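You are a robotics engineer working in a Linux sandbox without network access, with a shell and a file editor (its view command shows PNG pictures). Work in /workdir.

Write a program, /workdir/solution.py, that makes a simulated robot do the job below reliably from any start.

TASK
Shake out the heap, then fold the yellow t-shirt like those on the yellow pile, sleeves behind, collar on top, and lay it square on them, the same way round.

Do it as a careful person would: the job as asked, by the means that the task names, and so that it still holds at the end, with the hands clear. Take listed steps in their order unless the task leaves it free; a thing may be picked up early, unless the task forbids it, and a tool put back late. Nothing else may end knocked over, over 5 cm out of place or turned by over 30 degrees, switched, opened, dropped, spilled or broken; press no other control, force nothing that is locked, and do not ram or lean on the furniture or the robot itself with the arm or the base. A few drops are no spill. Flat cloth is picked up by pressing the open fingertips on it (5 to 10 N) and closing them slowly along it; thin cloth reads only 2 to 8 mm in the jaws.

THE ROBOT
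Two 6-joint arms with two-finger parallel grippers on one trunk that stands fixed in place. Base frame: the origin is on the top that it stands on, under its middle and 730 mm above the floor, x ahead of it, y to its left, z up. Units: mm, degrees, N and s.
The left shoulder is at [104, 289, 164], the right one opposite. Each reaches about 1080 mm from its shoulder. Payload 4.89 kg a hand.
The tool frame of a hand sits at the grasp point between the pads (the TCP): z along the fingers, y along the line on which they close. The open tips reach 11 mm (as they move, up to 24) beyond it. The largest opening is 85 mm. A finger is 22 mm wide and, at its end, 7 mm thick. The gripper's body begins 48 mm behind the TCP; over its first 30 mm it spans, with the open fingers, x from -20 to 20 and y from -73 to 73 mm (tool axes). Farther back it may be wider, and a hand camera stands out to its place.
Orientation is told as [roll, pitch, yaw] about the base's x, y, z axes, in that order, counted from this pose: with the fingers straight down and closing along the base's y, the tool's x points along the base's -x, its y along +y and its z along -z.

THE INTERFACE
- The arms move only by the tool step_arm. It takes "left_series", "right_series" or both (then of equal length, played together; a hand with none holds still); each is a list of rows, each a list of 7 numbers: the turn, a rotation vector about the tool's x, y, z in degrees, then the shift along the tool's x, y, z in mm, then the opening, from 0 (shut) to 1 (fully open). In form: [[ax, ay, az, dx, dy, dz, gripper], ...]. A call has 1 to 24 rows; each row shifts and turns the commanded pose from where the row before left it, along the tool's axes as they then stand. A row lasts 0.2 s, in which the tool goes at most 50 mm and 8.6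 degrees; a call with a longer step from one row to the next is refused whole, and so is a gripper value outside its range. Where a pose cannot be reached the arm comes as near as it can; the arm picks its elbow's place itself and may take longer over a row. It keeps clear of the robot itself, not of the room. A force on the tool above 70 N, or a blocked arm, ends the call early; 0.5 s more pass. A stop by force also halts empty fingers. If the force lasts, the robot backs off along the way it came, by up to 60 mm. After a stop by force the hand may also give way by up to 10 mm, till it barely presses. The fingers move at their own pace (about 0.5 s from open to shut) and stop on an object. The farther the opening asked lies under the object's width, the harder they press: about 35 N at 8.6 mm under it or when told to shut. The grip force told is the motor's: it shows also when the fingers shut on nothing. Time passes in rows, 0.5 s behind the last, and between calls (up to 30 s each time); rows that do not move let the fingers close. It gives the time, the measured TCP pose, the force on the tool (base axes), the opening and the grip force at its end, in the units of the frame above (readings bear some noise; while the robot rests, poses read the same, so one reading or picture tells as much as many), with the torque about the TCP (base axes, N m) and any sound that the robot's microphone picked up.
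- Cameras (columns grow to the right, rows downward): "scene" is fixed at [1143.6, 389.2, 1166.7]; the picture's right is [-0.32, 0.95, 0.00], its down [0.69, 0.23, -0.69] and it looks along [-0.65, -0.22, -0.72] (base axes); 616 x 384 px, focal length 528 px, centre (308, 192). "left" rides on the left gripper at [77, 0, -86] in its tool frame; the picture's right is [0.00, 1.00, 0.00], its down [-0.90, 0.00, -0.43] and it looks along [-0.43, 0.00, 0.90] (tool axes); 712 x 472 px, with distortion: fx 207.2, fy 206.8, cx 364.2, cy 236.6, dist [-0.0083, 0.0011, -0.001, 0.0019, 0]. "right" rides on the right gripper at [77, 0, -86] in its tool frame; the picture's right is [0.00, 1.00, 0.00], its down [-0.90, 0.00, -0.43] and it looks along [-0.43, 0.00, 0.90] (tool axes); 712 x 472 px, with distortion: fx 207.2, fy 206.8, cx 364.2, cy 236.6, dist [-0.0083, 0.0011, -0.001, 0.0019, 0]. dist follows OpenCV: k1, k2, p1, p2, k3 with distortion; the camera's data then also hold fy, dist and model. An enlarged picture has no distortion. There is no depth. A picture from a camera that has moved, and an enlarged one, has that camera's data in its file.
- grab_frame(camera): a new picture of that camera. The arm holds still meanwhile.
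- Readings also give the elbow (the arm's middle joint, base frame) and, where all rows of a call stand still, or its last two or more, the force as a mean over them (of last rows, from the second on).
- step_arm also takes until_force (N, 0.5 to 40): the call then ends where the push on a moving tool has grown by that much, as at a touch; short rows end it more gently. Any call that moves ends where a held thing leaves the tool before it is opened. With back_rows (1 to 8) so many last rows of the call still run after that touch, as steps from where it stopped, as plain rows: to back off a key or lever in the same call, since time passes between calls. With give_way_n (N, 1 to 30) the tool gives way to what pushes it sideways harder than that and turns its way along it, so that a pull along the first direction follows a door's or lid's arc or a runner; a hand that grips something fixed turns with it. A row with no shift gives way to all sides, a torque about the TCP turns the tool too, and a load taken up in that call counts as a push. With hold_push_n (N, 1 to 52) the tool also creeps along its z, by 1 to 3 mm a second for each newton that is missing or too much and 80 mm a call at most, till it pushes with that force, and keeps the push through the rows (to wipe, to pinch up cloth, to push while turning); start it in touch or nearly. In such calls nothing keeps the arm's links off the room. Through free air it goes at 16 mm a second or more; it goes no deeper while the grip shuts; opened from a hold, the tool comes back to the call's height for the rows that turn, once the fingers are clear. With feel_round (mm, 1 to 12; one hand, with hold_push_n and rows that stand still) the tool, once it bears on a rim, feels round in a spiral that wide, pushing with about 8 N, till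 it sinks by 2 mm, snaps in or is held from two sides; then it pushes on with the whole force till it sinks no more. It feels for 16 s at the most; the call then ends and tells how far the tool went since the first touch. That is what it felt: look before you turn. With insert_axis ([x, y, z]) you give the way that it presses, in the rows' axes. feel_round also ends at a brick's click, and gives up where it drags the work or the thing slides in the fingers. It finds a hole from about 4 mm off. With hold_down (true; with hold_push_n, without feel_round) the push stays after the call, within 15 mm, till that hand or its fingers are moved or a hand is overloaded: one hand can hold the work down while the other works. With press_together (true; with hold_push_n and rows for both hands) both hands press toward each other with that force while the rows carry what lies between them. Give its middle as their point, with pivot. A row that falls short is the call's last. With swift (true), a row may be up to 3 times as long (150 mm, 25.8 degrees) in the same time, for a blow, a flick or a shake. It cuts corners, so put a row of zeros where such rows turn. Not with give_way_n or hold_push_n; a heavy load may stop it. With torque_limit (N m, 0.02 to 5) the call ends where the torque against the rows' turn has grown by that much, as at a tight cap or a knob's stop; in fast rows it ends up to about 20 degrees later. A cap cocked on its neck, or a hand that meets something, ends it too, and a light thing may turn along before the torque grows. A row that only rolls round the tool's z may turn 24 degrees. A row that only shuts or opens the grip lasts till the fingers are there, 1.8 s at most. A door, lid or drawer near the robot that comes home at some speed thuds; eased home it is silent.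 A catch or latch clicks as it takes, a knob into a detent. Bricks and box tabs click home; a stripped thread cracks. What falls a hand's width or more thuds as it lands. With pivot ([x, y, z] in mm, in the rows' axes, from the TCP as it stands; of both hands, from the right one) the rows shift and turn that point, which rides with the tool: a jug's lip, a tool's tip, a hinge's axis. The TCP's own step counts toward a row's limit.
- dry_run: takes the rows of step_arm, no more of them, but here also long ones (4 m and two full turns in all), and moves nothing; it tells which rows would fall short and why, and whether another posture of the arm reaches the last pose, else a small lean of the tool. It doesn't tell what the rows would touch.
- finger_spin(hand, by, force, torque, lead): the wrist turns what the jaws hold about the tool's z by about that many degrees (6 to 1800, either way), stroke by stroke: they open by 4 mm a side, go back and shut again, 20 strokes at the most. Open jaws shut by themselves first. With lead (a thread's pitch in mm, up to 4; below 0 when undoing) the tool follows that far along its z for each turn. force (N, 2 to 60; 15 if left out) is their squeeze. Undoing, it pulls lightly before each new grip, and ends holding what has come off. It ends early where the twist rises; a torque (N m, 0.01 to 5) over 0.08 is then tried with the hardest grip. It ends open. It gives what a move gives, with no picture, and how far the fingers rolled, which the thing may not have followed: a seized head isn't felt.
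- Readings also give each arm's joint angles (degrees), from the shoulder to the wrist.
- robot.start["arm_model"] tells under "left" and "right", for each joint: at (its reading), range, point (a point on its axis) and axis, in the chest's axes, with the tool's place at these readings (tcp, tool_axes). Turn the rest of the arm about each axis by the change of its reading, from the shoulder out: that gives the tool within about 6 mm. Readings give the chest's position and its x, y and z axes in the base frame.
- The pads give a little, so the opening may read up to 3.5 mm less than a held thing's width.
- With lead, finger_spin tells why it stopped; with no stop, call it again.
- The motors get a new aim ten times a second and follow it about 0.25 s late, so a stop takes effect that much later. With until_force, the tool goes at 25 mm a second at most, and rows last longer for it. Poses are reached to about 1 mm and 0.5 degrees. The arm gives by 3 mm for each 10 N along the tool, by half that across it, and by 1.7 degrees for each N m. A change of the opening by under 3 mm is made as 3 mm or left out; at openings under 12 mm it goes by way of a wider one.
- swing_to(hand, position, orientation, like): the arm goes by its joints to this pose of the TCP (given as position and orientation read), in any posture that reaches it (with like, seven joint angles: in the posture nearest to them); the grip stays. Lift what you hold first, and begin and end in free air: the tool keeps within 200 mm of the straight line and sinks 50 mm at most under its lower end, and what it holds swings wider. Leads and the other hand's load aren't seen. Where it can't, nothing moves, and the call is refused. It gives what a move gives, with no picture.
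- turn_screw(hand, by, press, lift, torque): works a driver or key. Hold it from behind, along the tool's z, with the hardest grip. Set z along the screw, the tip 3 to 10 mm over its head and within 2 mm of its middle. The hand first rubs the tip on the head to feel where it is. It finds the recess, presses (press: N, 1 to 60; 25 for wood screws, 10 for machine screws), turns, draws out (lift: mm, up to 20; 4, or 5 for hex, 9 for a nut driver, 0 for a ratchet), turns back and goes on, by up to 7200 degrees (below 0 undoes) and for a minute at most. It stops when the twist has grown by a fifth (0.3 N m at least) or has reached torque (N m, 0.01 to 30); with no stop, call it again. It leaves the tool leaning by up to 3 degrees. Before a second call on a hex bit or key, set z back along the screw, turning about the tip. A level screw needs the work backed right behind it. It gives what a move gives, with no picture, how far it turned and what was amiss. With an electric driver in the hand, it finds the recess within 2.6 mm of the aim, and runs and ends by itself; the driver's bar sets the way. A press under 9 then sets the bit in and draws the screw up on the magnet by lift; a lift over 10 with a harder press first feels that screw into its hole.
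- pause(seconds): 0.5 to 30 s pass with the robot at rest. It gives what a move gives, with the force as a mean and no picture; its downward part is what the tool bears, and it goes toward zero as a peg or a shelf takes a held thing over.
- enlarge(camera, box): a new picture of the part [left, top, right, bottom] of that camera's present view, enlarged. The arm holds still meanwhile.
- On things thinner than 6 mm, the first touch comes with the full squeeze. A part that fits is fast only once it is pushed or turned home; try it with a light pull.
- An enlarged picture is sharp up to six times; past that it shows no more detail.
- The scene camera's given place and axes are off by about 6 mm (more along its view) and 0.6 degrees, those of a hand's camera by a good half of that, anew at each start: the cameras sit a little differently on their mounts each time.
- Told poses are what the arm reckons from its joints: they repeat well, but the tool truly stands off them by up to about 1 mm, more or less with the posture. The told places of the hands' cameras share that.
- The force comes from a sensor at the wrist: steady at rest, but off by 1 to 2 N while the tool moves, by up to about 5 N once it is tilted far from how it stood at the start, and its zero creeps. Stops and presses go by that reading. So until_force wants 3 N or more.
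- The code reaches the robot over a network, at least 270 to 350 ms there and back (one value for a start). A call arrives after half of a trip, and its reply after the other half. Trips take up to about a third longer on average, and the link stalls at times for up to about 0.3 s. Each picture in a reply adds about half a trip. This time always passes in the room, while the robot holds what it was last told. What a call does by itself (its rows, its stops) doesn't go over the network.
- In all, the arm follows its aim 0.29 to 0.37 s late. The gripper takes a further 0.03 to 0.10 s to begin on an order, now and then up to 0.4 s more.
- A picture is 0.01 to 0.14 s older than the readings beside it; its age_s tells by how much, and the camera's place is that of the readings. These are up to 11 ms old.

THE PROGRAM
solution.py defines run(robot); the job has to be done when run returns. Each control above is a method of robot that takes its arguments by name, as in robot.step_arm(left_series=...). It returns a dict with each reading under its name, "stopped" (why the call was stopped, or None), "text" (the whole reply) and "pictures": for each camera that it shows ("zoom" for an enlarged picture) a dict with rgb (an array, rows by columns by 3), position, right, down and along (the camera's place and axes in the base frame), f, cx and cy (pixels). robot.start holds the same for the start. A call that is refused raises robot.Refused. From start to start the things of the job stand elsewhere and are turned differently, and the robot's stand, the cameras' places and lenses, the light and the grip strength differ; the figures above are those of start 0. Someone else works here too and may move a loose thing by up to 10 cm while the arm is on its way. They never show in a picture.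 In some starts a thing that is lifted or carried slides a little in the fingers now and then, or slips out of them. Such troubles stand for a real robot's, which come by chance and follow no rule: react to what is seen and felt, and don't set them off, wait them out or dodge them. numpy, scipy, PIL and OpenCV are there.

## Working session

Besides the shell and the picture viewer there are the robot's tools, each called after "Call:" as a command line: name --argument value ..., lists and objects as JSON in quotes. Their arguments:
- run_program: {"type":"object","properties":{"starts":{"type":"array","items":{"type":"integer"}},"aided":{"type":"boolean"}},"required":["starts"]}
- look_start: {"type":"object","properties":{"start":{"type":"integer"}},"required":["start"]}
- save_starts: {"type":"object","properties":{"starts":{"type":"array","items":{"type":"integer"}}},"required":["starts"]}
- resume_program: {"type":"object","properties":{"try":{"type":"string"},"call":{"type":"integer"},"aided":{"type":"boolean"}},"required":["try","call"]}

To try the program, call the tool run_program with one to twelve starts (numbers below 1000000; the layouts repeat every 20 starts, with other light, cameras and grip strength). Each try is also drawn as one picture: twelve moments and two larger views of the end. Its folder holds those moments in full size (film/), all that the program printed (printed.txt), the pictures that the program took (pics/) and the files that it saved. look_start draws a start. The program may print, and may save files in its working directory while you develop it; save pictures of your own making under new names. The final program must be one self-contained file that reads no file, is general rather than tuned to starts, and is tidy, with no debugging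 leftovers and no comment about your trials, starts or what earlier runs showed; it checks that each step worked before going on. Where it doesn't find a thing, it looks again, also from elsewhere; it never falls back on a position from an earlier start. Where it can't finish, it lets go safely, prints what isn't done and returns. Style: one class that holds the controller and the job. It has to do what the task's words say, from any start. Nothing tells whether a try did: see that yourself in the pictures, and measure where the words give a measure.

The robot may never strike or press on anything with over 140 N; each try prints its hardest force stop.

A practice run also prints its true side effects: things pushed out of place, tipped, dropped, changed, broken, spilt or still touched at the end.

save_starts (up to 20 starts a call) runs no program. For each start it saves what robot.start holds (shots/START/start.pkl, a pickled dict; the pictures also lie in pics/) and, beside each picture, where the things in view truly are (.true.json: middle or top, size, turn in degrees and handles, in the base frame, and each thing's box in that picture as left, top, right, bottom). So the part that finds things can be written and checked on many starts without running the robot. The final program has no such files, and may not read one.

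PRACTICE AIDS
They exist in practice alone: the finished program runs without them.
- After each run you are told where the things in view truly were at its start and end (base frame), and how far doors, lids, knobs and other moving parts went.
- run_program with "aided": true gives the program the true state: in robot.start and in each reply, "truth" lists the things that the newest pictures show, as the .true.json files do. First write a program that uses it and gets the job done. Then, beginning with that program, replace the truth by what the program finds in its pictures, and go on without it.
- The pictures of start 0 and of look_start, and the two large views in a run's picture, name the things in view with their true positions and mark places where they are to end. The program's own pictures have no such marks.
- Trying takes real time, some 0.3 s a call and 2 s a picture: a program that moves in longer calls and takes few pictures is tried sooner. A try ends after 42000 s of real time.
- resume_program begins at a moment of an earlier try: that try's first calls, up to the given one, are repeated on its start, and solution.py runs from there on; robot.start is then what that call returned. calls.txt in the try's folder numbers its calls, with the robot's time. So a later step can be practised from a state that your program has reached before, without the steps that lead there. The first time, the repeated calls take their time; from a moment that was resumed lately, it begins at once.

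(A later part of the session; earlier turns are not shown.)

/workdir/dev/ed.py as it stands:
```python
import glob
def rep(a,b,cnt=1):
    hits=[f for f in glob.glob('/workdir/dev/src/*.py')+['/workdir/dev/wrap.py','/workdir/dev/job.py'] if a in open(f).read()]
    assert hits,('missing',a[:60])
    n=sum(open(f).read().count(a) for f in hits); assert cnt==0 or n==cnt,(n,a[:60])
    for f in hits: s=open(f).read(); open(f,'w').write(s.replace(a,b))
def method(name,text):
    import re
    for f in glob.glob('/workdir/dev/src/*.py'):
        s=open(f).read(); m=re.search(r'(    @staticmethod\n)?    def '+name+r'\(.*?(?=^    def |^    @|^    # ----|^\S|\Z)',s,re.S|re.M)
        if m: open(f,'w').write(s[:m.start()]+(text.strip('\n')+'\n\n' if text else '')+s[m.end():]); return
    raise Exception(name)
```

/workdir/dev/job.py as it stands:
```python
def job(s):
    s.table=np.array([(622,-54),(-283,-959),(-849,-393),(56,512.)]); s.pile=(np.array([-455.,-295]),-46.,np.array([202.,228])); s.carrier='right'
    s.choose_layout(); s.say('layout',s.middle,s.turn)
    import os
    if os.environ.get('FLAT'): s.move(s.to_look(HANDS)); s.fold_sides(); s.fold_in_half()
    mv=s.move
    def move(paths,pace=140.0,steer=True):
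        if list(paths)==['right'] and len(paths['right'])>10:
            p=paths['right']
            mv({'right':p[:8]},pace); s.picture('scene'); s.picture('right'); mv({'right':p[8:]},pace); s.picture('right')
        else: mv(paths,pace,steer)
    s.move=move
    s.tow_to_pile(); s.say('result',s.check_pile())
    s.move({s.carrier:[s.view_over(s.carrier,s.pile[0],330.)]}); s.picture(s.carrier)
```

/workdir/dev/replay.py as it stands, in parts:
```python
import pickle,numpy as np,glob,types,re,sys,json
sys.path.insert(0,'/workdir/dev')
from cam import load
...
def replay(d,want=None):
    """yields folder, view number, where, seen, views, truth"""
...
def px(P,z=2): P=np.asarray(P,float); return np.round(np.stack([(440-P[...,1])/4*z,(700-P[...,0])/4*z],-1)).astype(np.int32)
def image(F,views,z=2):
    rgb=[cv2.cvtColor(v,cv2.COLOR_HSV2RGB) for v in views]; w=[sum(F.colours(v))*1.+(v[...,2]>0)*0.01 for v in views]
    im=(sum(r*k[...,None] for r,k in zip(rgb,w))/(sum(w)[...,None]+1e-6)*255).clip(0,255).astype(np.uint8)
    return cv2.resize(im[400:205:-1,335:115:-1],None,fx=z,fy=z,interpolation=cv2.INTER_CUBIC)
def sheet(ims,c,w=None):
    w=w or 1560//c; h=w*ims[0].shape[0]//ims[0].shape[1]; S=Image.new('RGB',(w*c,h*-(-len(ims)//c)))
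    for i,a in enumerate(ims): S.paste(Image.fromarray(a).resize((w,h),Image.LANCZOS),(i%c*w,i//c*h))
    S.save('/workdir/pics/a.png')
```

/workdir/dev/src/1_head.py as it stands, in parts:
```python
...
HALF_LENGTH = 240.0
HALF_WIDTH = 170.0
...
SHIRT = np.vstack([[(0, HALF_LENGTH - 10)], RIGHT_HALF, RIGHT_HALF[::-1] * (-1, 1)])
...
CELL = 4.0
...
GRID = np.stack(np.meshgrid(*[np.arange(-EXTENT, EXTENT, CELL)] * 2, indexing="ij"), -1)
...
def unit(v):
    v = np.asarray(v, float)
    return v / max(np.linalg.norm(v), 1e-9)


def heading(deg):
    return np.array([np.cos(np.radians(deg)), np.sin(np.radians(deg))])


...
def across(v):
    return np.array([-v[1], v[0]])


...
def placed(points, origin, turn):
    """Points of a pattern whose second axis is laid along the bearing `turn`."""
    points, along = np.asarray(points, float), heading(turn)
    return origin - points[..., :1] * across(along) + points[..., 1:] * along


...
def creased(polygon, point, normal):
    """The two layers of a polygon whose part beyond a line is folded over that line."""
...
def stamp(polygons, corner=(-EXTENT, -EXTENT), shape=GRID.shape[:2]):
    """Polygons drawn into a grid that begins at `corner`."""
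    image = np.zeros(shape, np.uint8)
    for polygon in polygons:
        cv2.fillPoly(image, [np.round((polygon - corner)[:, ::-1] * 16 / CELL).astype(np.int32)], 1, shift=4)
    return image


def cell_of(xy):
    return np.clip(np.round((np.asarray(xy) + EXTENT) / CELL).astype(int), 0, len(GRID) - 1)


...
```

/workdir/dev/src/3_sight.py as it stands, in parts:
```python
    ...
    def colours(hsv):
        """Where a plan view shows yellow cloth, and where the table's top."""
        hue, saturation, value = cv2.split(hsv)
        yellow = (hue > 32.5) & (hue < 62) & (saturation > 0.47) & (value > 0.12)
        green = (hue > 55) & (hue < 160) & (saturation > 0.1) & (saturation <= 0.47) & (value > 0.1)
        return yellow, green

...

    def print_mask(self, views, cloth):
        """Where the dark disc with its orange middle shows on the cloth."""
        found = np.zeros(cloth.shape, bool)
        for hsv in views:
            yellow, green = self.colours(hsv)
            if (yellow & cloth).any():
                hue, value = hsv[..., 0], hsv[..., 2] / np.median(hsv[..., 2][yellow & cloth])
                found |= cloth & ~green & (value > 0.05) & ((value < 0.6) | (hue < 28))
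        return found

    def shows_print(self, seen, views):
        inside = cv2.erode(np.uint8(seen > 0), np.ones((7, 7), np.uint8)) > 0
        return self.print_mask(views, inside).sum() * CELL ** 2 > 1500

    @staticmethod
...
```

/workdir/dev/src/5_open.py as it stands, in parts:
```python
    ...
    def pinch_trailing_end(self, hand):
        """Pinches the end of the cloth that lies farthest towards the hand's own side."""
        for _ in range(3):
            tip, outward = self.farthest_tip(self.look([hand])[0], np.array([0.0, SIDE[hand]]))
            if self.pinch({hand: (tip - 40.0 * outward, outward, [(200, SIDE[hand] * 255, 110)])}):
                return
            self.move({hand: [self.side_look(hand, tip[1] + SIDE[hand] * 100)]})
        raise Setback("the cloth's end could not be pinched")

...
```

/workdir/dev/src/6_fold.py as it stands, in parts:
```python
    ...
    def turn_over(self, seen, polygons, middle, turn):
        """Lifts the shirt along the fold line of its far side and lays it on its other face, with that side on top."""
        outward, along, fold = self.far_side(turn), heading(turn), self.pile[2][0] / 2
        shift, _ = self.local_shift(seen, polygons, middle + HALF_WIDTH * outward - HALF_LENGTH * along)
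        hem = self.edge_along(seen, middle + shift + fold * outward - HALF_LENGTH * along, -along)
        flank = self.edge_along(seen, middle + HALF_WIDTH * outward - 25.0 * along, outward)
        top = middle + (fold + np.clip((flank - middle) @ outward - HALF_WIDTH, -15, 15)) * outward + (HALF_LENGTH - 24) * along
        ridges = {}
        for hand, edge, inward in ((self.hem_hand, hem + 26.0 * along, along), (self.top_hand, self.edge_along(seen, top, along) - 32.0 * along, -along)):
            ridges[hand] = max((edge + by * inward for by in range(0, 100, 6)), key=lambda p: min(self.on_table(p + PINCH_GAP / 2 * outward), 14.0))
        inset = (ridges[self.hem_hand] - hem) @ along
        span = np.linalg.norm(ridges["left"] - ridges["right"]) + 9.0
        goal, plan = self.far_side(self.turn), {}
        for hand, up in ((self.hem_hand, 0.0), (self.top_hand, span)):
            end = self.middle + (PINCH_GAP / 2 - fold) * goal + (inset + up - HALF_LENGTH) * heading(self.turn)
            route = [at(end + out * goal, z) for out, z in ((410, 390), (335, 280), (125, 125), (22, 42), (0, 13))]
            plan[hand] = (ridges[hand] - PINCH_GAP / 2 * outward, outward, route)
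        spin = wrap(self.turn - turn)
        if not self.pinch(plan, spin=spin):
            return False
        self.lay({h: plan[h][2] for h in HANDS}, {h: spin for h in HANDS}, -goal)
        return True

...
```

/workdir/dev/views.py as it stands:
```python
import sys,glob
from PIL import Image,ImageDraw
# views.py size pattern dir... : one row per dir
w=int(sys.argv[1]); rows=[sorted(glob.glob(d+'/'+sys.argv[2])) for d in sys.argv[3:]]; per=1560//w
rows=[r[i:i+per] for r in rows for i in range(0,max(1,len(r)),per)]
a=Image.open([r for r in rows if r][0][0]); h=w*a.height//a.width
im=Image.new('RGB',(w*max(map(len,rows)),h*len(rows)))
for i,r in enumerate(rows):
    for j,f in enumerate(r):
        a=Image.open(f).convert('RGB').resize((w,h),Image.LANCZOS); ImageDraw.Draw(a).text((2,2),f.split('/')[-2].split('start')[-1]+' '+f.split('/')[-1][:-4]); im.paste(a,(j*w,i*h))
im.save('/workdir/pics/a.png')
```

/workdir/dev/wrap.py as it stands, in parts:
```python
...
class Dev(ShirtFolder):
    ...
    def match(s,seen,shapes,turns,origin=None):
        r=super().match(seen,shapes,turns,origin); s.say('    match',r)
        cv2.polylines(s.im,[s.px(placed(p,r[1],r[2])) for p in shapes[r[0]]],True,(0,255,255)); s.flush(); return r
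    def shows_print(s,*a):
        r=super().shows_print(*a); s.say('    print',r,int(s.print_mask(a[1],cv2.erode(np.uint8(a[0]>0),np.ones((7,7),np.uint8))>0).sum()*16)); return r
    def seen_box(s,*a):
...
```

```bash
cd /workdir; grep -n "variant\|VARIANT\|tow" runs/013_start0/solution.py | head -20; grep -h variant runs/013_*/log.txt; sed -n '/def tow_to_pile/,/def check_pile/p' runs/013_start0/solution.py; sed -n '/^def job/,$p' runs/013_start0/solution.py; cat runs/016_start4/log.txt | cut -c1-220; python3 dev/views.py 390 'view*.png' runs/013_start1 runs/013_start2
```

```text
4:the lean of its fingers (towards x and y, in degrees) and the gap of its jaws.
23:# The shirt lying flat: across from its middle line, and along from its middle towards the collar.
649:        """Pinches the end of the cloth that lies farthest towards the hand's own side."""
874:    def tow_to_pile(self):
978:    n=int(abs(s.now['right_position'][0])+abs(s.now['left_position'][1])); tow=os.environ.get('TOW',str(n%2))=='1'; s.say('variant tow',tow)
989:    (s.tow_to_pile if tow else s.carry_to_pile)(); s.say('result',s.check_pile())
variant tow False
variant tow True
variant tow False
variant tow True
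variant tow True
variant tow False
    def tow_to_pile(self):
        hand, side = self.carrier, SIDE[self.carrier]
        seen, _ = self.look(HANDS, 15.0)
        middle, along, (width, length) = self.seen_box(seen, self.turn)
        centre, collar, _ = self.pile
        inset = np.array([length / 2 - 32.0, width / 2 - 22.0])
        slant, reach = bearing(inset), np.linalg.norm(inset)
        gate = self.base[hand] * 0.465
        lanes = bearing(across(gate) * side), collar + 180.0 - side * slant
        spin = wrap(lanes[0] + side * slant - bearing(along))
        staged, way = gate - (reach + 60.0) * heading(lanes[0]), heading(bearing(along) + spin)
        plan = {}
        for h, sign in ((hand, -side), (OTHER[hand], side)):
            end = staged + inset[0] * way + sign * inset[1] * across(way)
            route = [at(end - back * way, z) for back, z in ((150, 170), (70, 90), (20, 40), (0, 20))]
            plan[h] = (middle + inset[0] * along + sign * inset[1] * across(along), along, route)
        if not self.pinch(plan, spin=spin, height=14.0):
            raise Setback("the folded shirt could not be pinched")
        self.move({h: self.carried(h, [self.pose[h][:3] + (0, 0, 90) - at(along, 0) * 20, plan[h][2][0] + 70 * UP], spin) for h in HANDS}, 48.0)
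        self.move({h: self.carried(h, plan[h][2]) for h in HANDS}, 40.0)
        other = OTHER[hand]
        self.move({other: self.let_go({other: (0, 0)})[other] + [self.look_pose(other, (250.0, -side * 0.0), 520.0)]})
        self.picture(other)
        tail = 1.5 * reach
        ends = gate, centre + (reach - tail) * heading(lanes[1])
        pull = np.linalg.norm(ends[1] - ends[0]) / 3
        knots = np.array([ends[0], ends[0] + pull * heading(lanes[0]), ends[1] - pull * heading(lanes[1]), ends[1]])
        path, yaw = [], self.pose[hand][3]
        steps = [(gate - back * heading(lanes[0]), heading(lanes[0])) for back in (220.0, 150.0, 75.0)]
        for t in np.linspace(0, 1, 9):
            point = np.array([(1 - t) ** 3, 3 * t * (1 - t) ** 2, 3 * t * t * (1 - t), t ** 3]) @ knots
            steps.append((point, unit(np.array([(1 - t) ** 2, 2 * t * (1 - t), t * t]) @ np.diff(knots, axis=0))))
        for point, tangent in steps:
            tip = point + tail * tangent
            z = np.interp(np.linalg.norm(tip - centre), [200, 270], [PILE_HEIGHT + 22, 25])
            path += self.carried(hand, [at(tip, z)], wrap(bearing(tangent) - lanes[0]), yaw)
        self.move({hand: path}, 40.0)
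        self.move(self.let_go({hand: heading(lanes[1])}), 48.0)

    def check_pile(self):
def job(s):
    import os
    n=int(abs(s.now['right_position'][0])+abs(s.now['left_position'][1])); tow=os.environ.get('TOW',str(n%2))=='1'; s.say('variant tow',tow)
    s.look_round(); s.say('pile',s.pile,s.carrier,'edges',s.table.sum(1).max(),(s.table[:,0]-s.table[:,1]).max())
    s.choose_layout(); s.say('layout',s.middle,s.turn)
    while True:
        try:
            if not os.environ.get('FLAT'): s.open_out()
            else: s.move({h:[s.look_pose(h,(290.,SIDE[h]*190.))] for h in HANDS})
            s.fold_sides(); s.fold_in_half(); break
        except Setback as e:
            s.say('SETBACK',e); s.put_down()
            if s.now['t']>125 or os.environ.get('FLAT'): return
    (s.tow_to_pile if tow else s.carry_to_pile)(); s.say('result',s.check_pile())
    truth [[215,-240,10],[129,-228,7],[212,-170,18],[300,-64,20],[206,-222,18]] open 0.27 top 44
layout [180,0] 90
    view 1 tow_to_pile
    box [188,-120] 90 [204,230]
[19|180.3] tow_to_pile   r[107,-13,14,0,-24,0] F1 g50.3/0 l[269,-12,13,0,-36,0] F2 g50.3/0
[72|183.7] tow_to_pile PINCH  r[105,-37,11,0,-24,0] F9 g6.2/20 l[266,-36,12,0,-36,0] F8 g8.6/6
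[160|188.9] tow_to_pile   l[400,-217,234,54,0,-30] F0 g4.3/32 r[307,-347,236,54,-17,-5] F1 g5.1/35
[218|192.6] tow_to_pile   l[181,-58,19,54,4,-22] F1 g4.3/32 r[87,-188,20,54,6,-11] F1 g5.1/35
[273|195.6] tow_to_pile   l[370,-62,402,0,-4,0] F1 g85.0/0
    truth [[293,-185,3],[261,-269,3],[257,-213,12],[313,-94,8],[310,-223,9]] open 0.27 top 41
[378|200.3] tow_to_pile   r[-349,-312,73,65,0,-1] F1 g4.7/34
    truth [[-168,-243,3],[-164,-332,4],[-195,-280,10],[-187,-151,8],[-139,-272,10]] open 0.24 top 95
[498|204.0] tow_to_pile   r[-571,-292,73,44,0,0] F1 g4.7/35
    truth [[-304,-319,57],[-375,-378,56],[-398,-319,60],[-342,-206,27],[-344,-337,62]] open 0.28 top 97
[554|206.7] tow_to_pile   r[-620,-290,148,44,0,0] F1 g50.3/0
[559|208.5] check_pile   r[-488,-234,386,120,1,-4] F0 g85.0/0
result ([-440,-288],-40,[223,234])
[566|210.4] job   r[-489,-235,216,120,2,-4] F1 g85.0/0
```

View /workdir/pics/a.png

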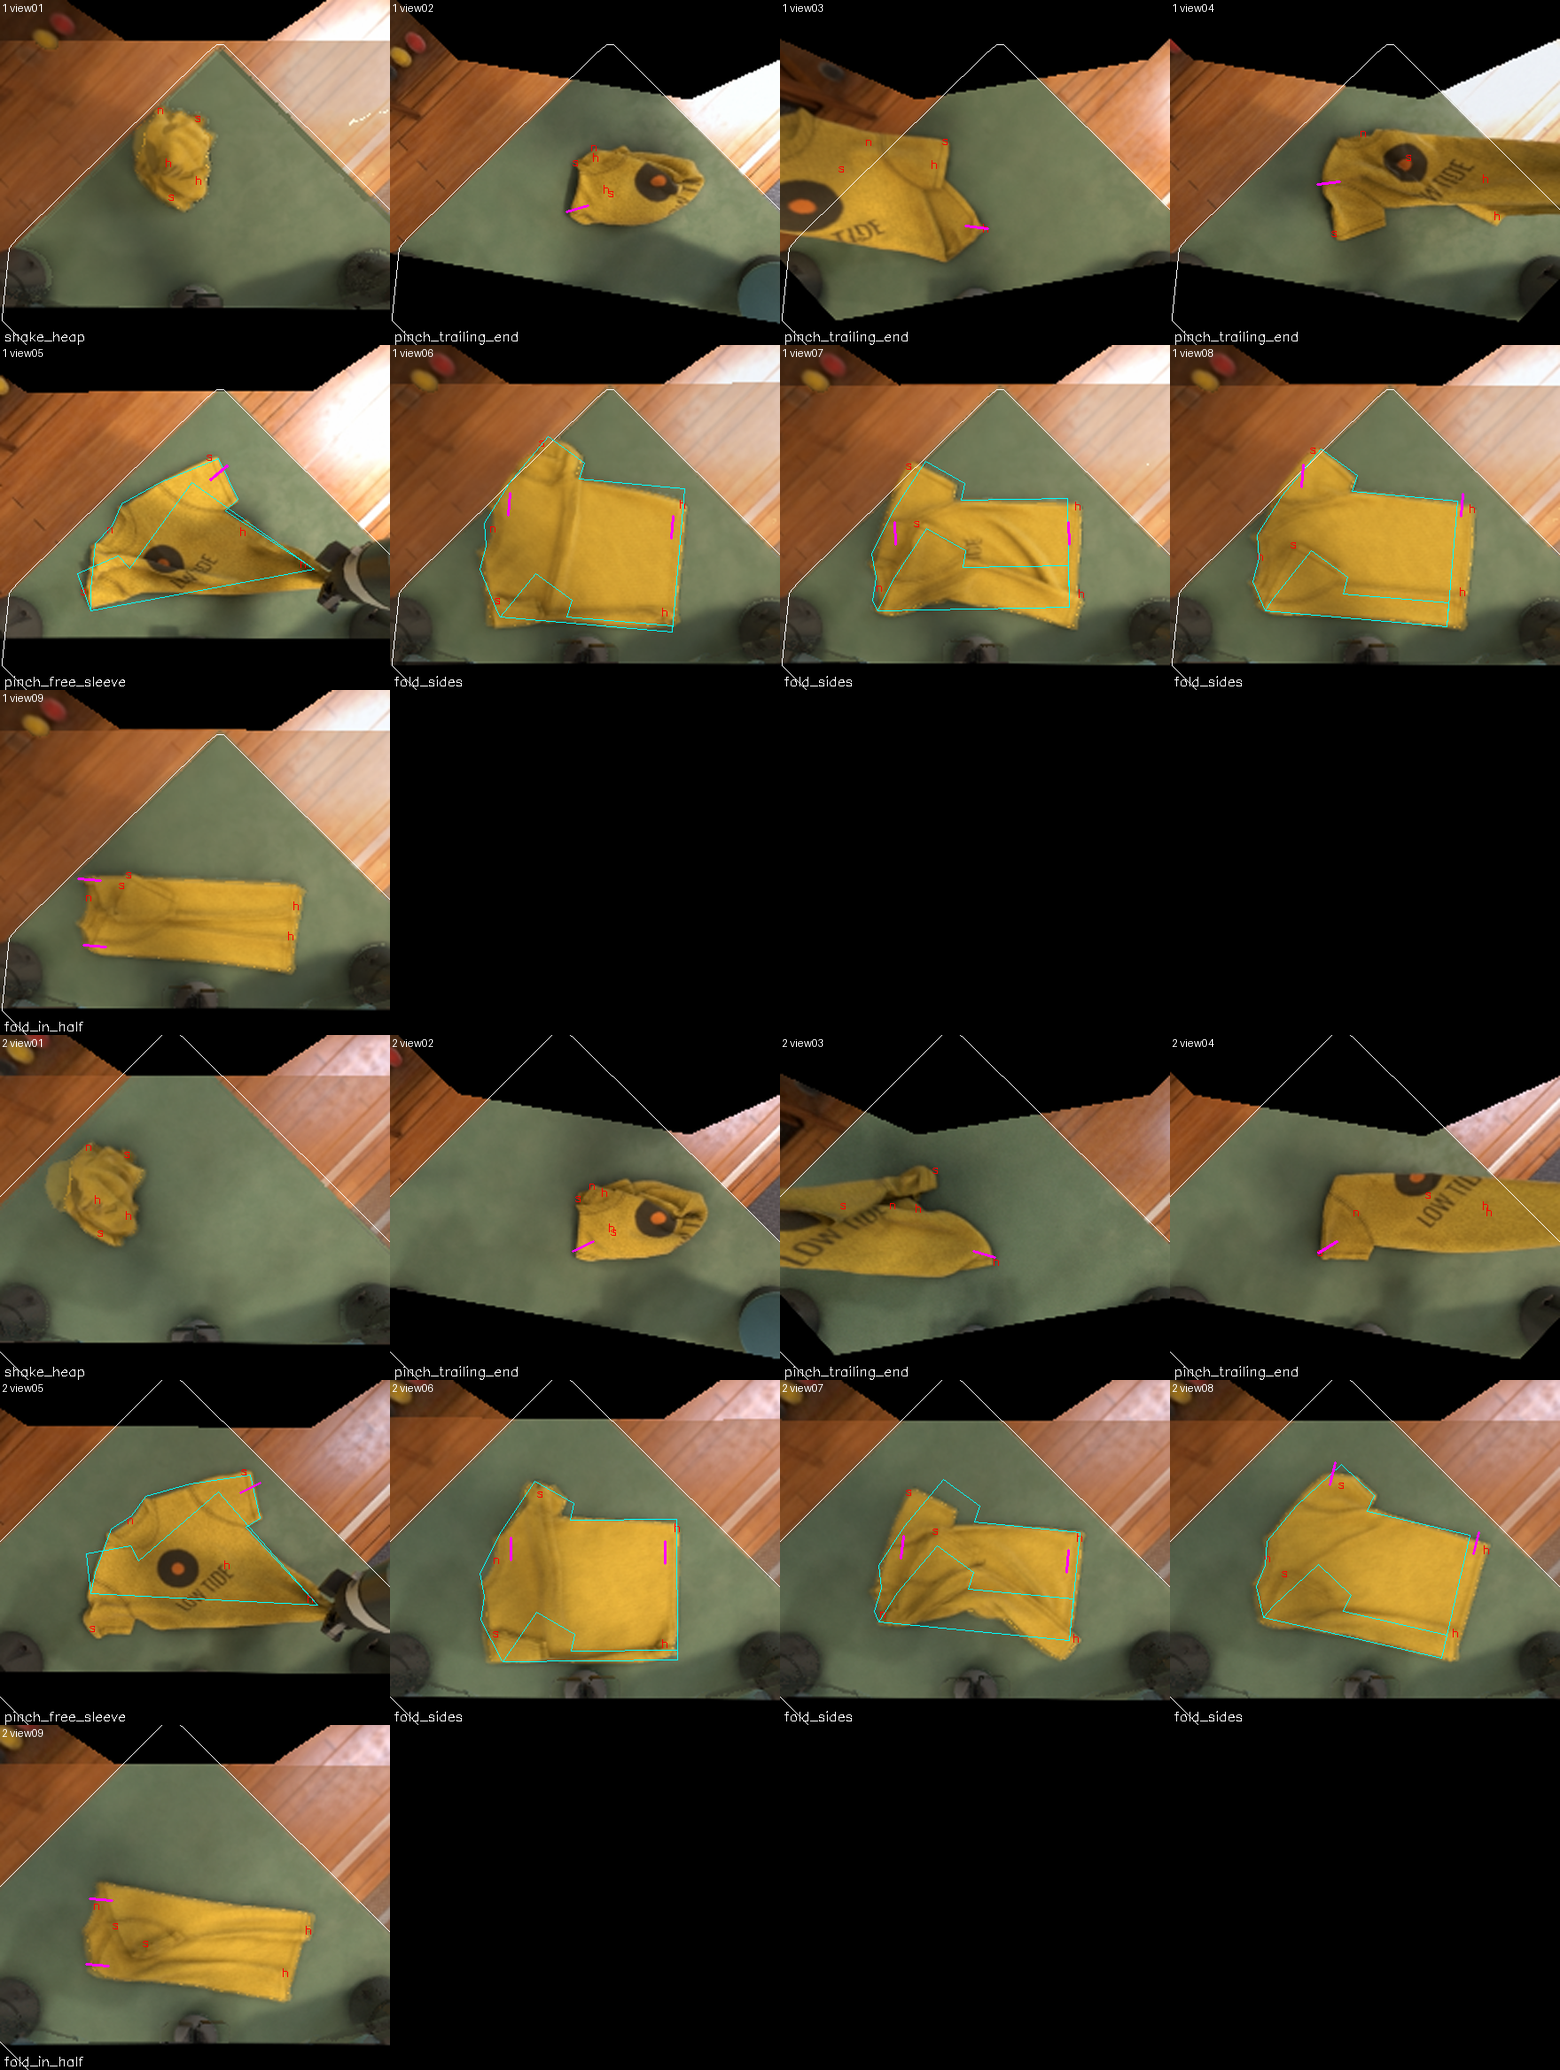

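```bash
cd /workdir/dev; cat > /tmp/e1.py <<'EOF'
import sys; sys.path.insert(0,'/workdir/dev')
from ed import *
method('farthest_tip','''
    @staticmethod
    def farthest_tip(seen, direction):
        """The cloth's outermost corner in a direction, and the way that it points."""
        cloth = GRID[seen > 0]
        rim = GRID[(seen > 0) & (cv2.erode(np.uint8(seen > 0), np.ones((3, 3), np.uint8)) == 0)]
        rim = rim[rim @ direction > (rim @ direction).max() - 60]
        pointing = np.array([point - cloth[np.linalg.norm(cloth - point, axis=1) < 55].mean(0) for point in rim])
        k = np.argmax(rim @ direction + 6.0 * np.linalg.norm(pointing, axis=1))
        return rim[k], unit(pointing[k])
''')
method('print_mask','''
    def print_mask(self, views, cloth):
        """Where the dark disc with its orange middle shows on the cloth."""
        found = np.zeros(cloth.shape, bool)
        for hsv in views:
            yellow, green = self.colours(hsv)
            if (yellow & cloth).any():
                _, saturation, value = cv2.split(hsv / np.median(hsv[yellow & cloth], axis=0))
                found |= cloth & ~green & (value > 0.05) & ((value < 0.75) & (saturation < 0.85) | (hsv[..., 0] < 28))
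        return found
''')
rep("sum() * CELL ** 2 > 1500\n","sum() * CELL ** 2 > 1000\n")
method('local_shift','''
    @staticmethod
    def local_fit(seen, shape, middle, turn, focus, radius):
        """Middle and turn at which a shape fits the seen outline round one of its points, and the share that is amiss."""
        i, j = cell_of(placed(focus, middle, turn))
        half, play = int(radius / CELL), 14
        window = np.s_[i - half:i + half + 1, j - half:j + half + 1]
        disc = np.linalg.norm(GRID[window] - GRID[i, j], axis=-1) < radius
        around = seen[i - half - play:i + half + play + 1, j - half - play:j + half + play + 1]
        shifts = GRID[:2 * play + 1, :2 * play + 1] - GRID[play, play]
        known = cv2.matchTemplate(np.abs(around), np.float32(disc), cv2.TM_CCORR)
        fits = []
        for by in np.arange(-21.0, 22.0, 3.0):
            origin = GRID[i, j] - placed(focus, np.zeros(2), turn + by)
            model = (2.0 * stamp([placed(layer, origin, turn + by) for layer in shape], GRID[window][0, 0], disc.shape) - 1) * disc
            wrong = (known - cv2.matchTemplate(around, np.float32(model), cv2.TM_CCORR)) / 2
            cost = wrong + 0.012 * (shifts ** 2).sum(-1) + 0.08 * by ** 2
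            fits.append((cost.min(), origin + shifts.reshape(-1, 2)[cost.argmin()], turn + by, float(wrong.ravel()[cost.argmin()] / disc.sum())))
        return min(fits, key=lambda fit: fit[0])[1:]
''')
EOF
python3 /tmp/e1.py; cat > /tmp/t.py <<'EOF'
exec(open('/workdir/dev/replay.py').read())
ims=[]
for n in (0,1,2,4):
  for F,k,w,seen,views,T in replay(f'/workdir/runs/013_start{n}',['fold_sides']):
    side=1.; widths=np.append(np.arange(76.0,175.0,8.0),[200.0,230.0,259.0])
    shapes=[creased(SHIRT,np.array([-side*w,0.0]),np.array([-side,0.0])) for w in widths]
    j,m,t,am=F.match(seen,shapes,F.turn+np.arange(-18.,19,9)); im=image(F,views,3)
    out=[]
    for foc,r,col in (((130,HALF_LENGTH-90),150,(0,255,255)),((HALF_WIDTH-40,40-HALF_LENGTH),120,(255,0,255))):
        m2,t2,a2=F.local_fit(seen,shapes[j],m,t,np.array(foc,float),r); out.append((round(t2-t),round(a2,3)))
        d=np.vstack([np.linspace(SHIRT[i],SHIRT[(i+1)%len(SHIRT)],30) for i in range(len(SHIRT))]); d=d[np.linalg.norm(d-foc,axis=1)<r+20]
        for p in px(placed(d,m2,t2),3): cv2.circle(im,tuple(p),1,col,-1)
        if r==150: neck=placed(np.array([0,HALF_LENGTH-10]),m2,t2); cv2.circle(im,tuple(px(neck,3)),4,col,1); out.append(((T[4,:2]-neck)@np.array([-across(heading(t2)),heading(t2)]).T).round())
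    for i,p in enumerate(T): cv2.putText(im,'hhssn'[i],tuple(px(p[:2],3)+[-3,4]),0,0.55,(255,0,0))
    print(n,k,widths[j],round(t),round(am,2),F.shows_print(seen,views),out); ims.append(im[60:540,100:600])
sheet(ims,3)
EOF
python3 /tmp/t.py
```

```text
0 6 172.0 82 0.04 False [(-9, 0.003), array([-18., -44.]), (0, 0.009)]
0 7 100.0 86 0.05 False [(9, 0.018), array([-5.,  9.]), (3, 0.006)]
0 8 108.0 84 0.04 False [(3, 0.012), array([ 2., -5.]), (0, 0.006)]
1 6 148.0 85 0.08 False [(21, 0.007), array([31.,  3.]), (-3, 0.011)]
1 7 84.0 90 0.09 False [(9, 0.014), array([-12.,  -3.]), (-3, 0.002)]
1 8 116.0 85 0.03 False [(6, 0.01), array([5., 1.]), (0, 0.002)]
2 6 148.0 90 0.09 False [(3, 0.023), array([ 88., -20.]), (-3, 0.005)]
2 7 76.0 84 0.16 False [(15, 0.006), array([-7., -3.]), (0, 0.002)]
2 8 116.0 77 0.03 False [(3, 0.019), array([16.,  2.]), (-3, 0.0)]
4 6 200.0 80 0.14 False [(6, 0.012), array([-59., -61.]), (-6, 0.01)]
4 7 108.0 92 0.07 False [(12, 0.011), array([-13.,  -2.]), (0, 0.01)]
4 8 124.0 87 0.04 False [(12, 0.009), array([2., 3.]), (0, 0.01)]
```

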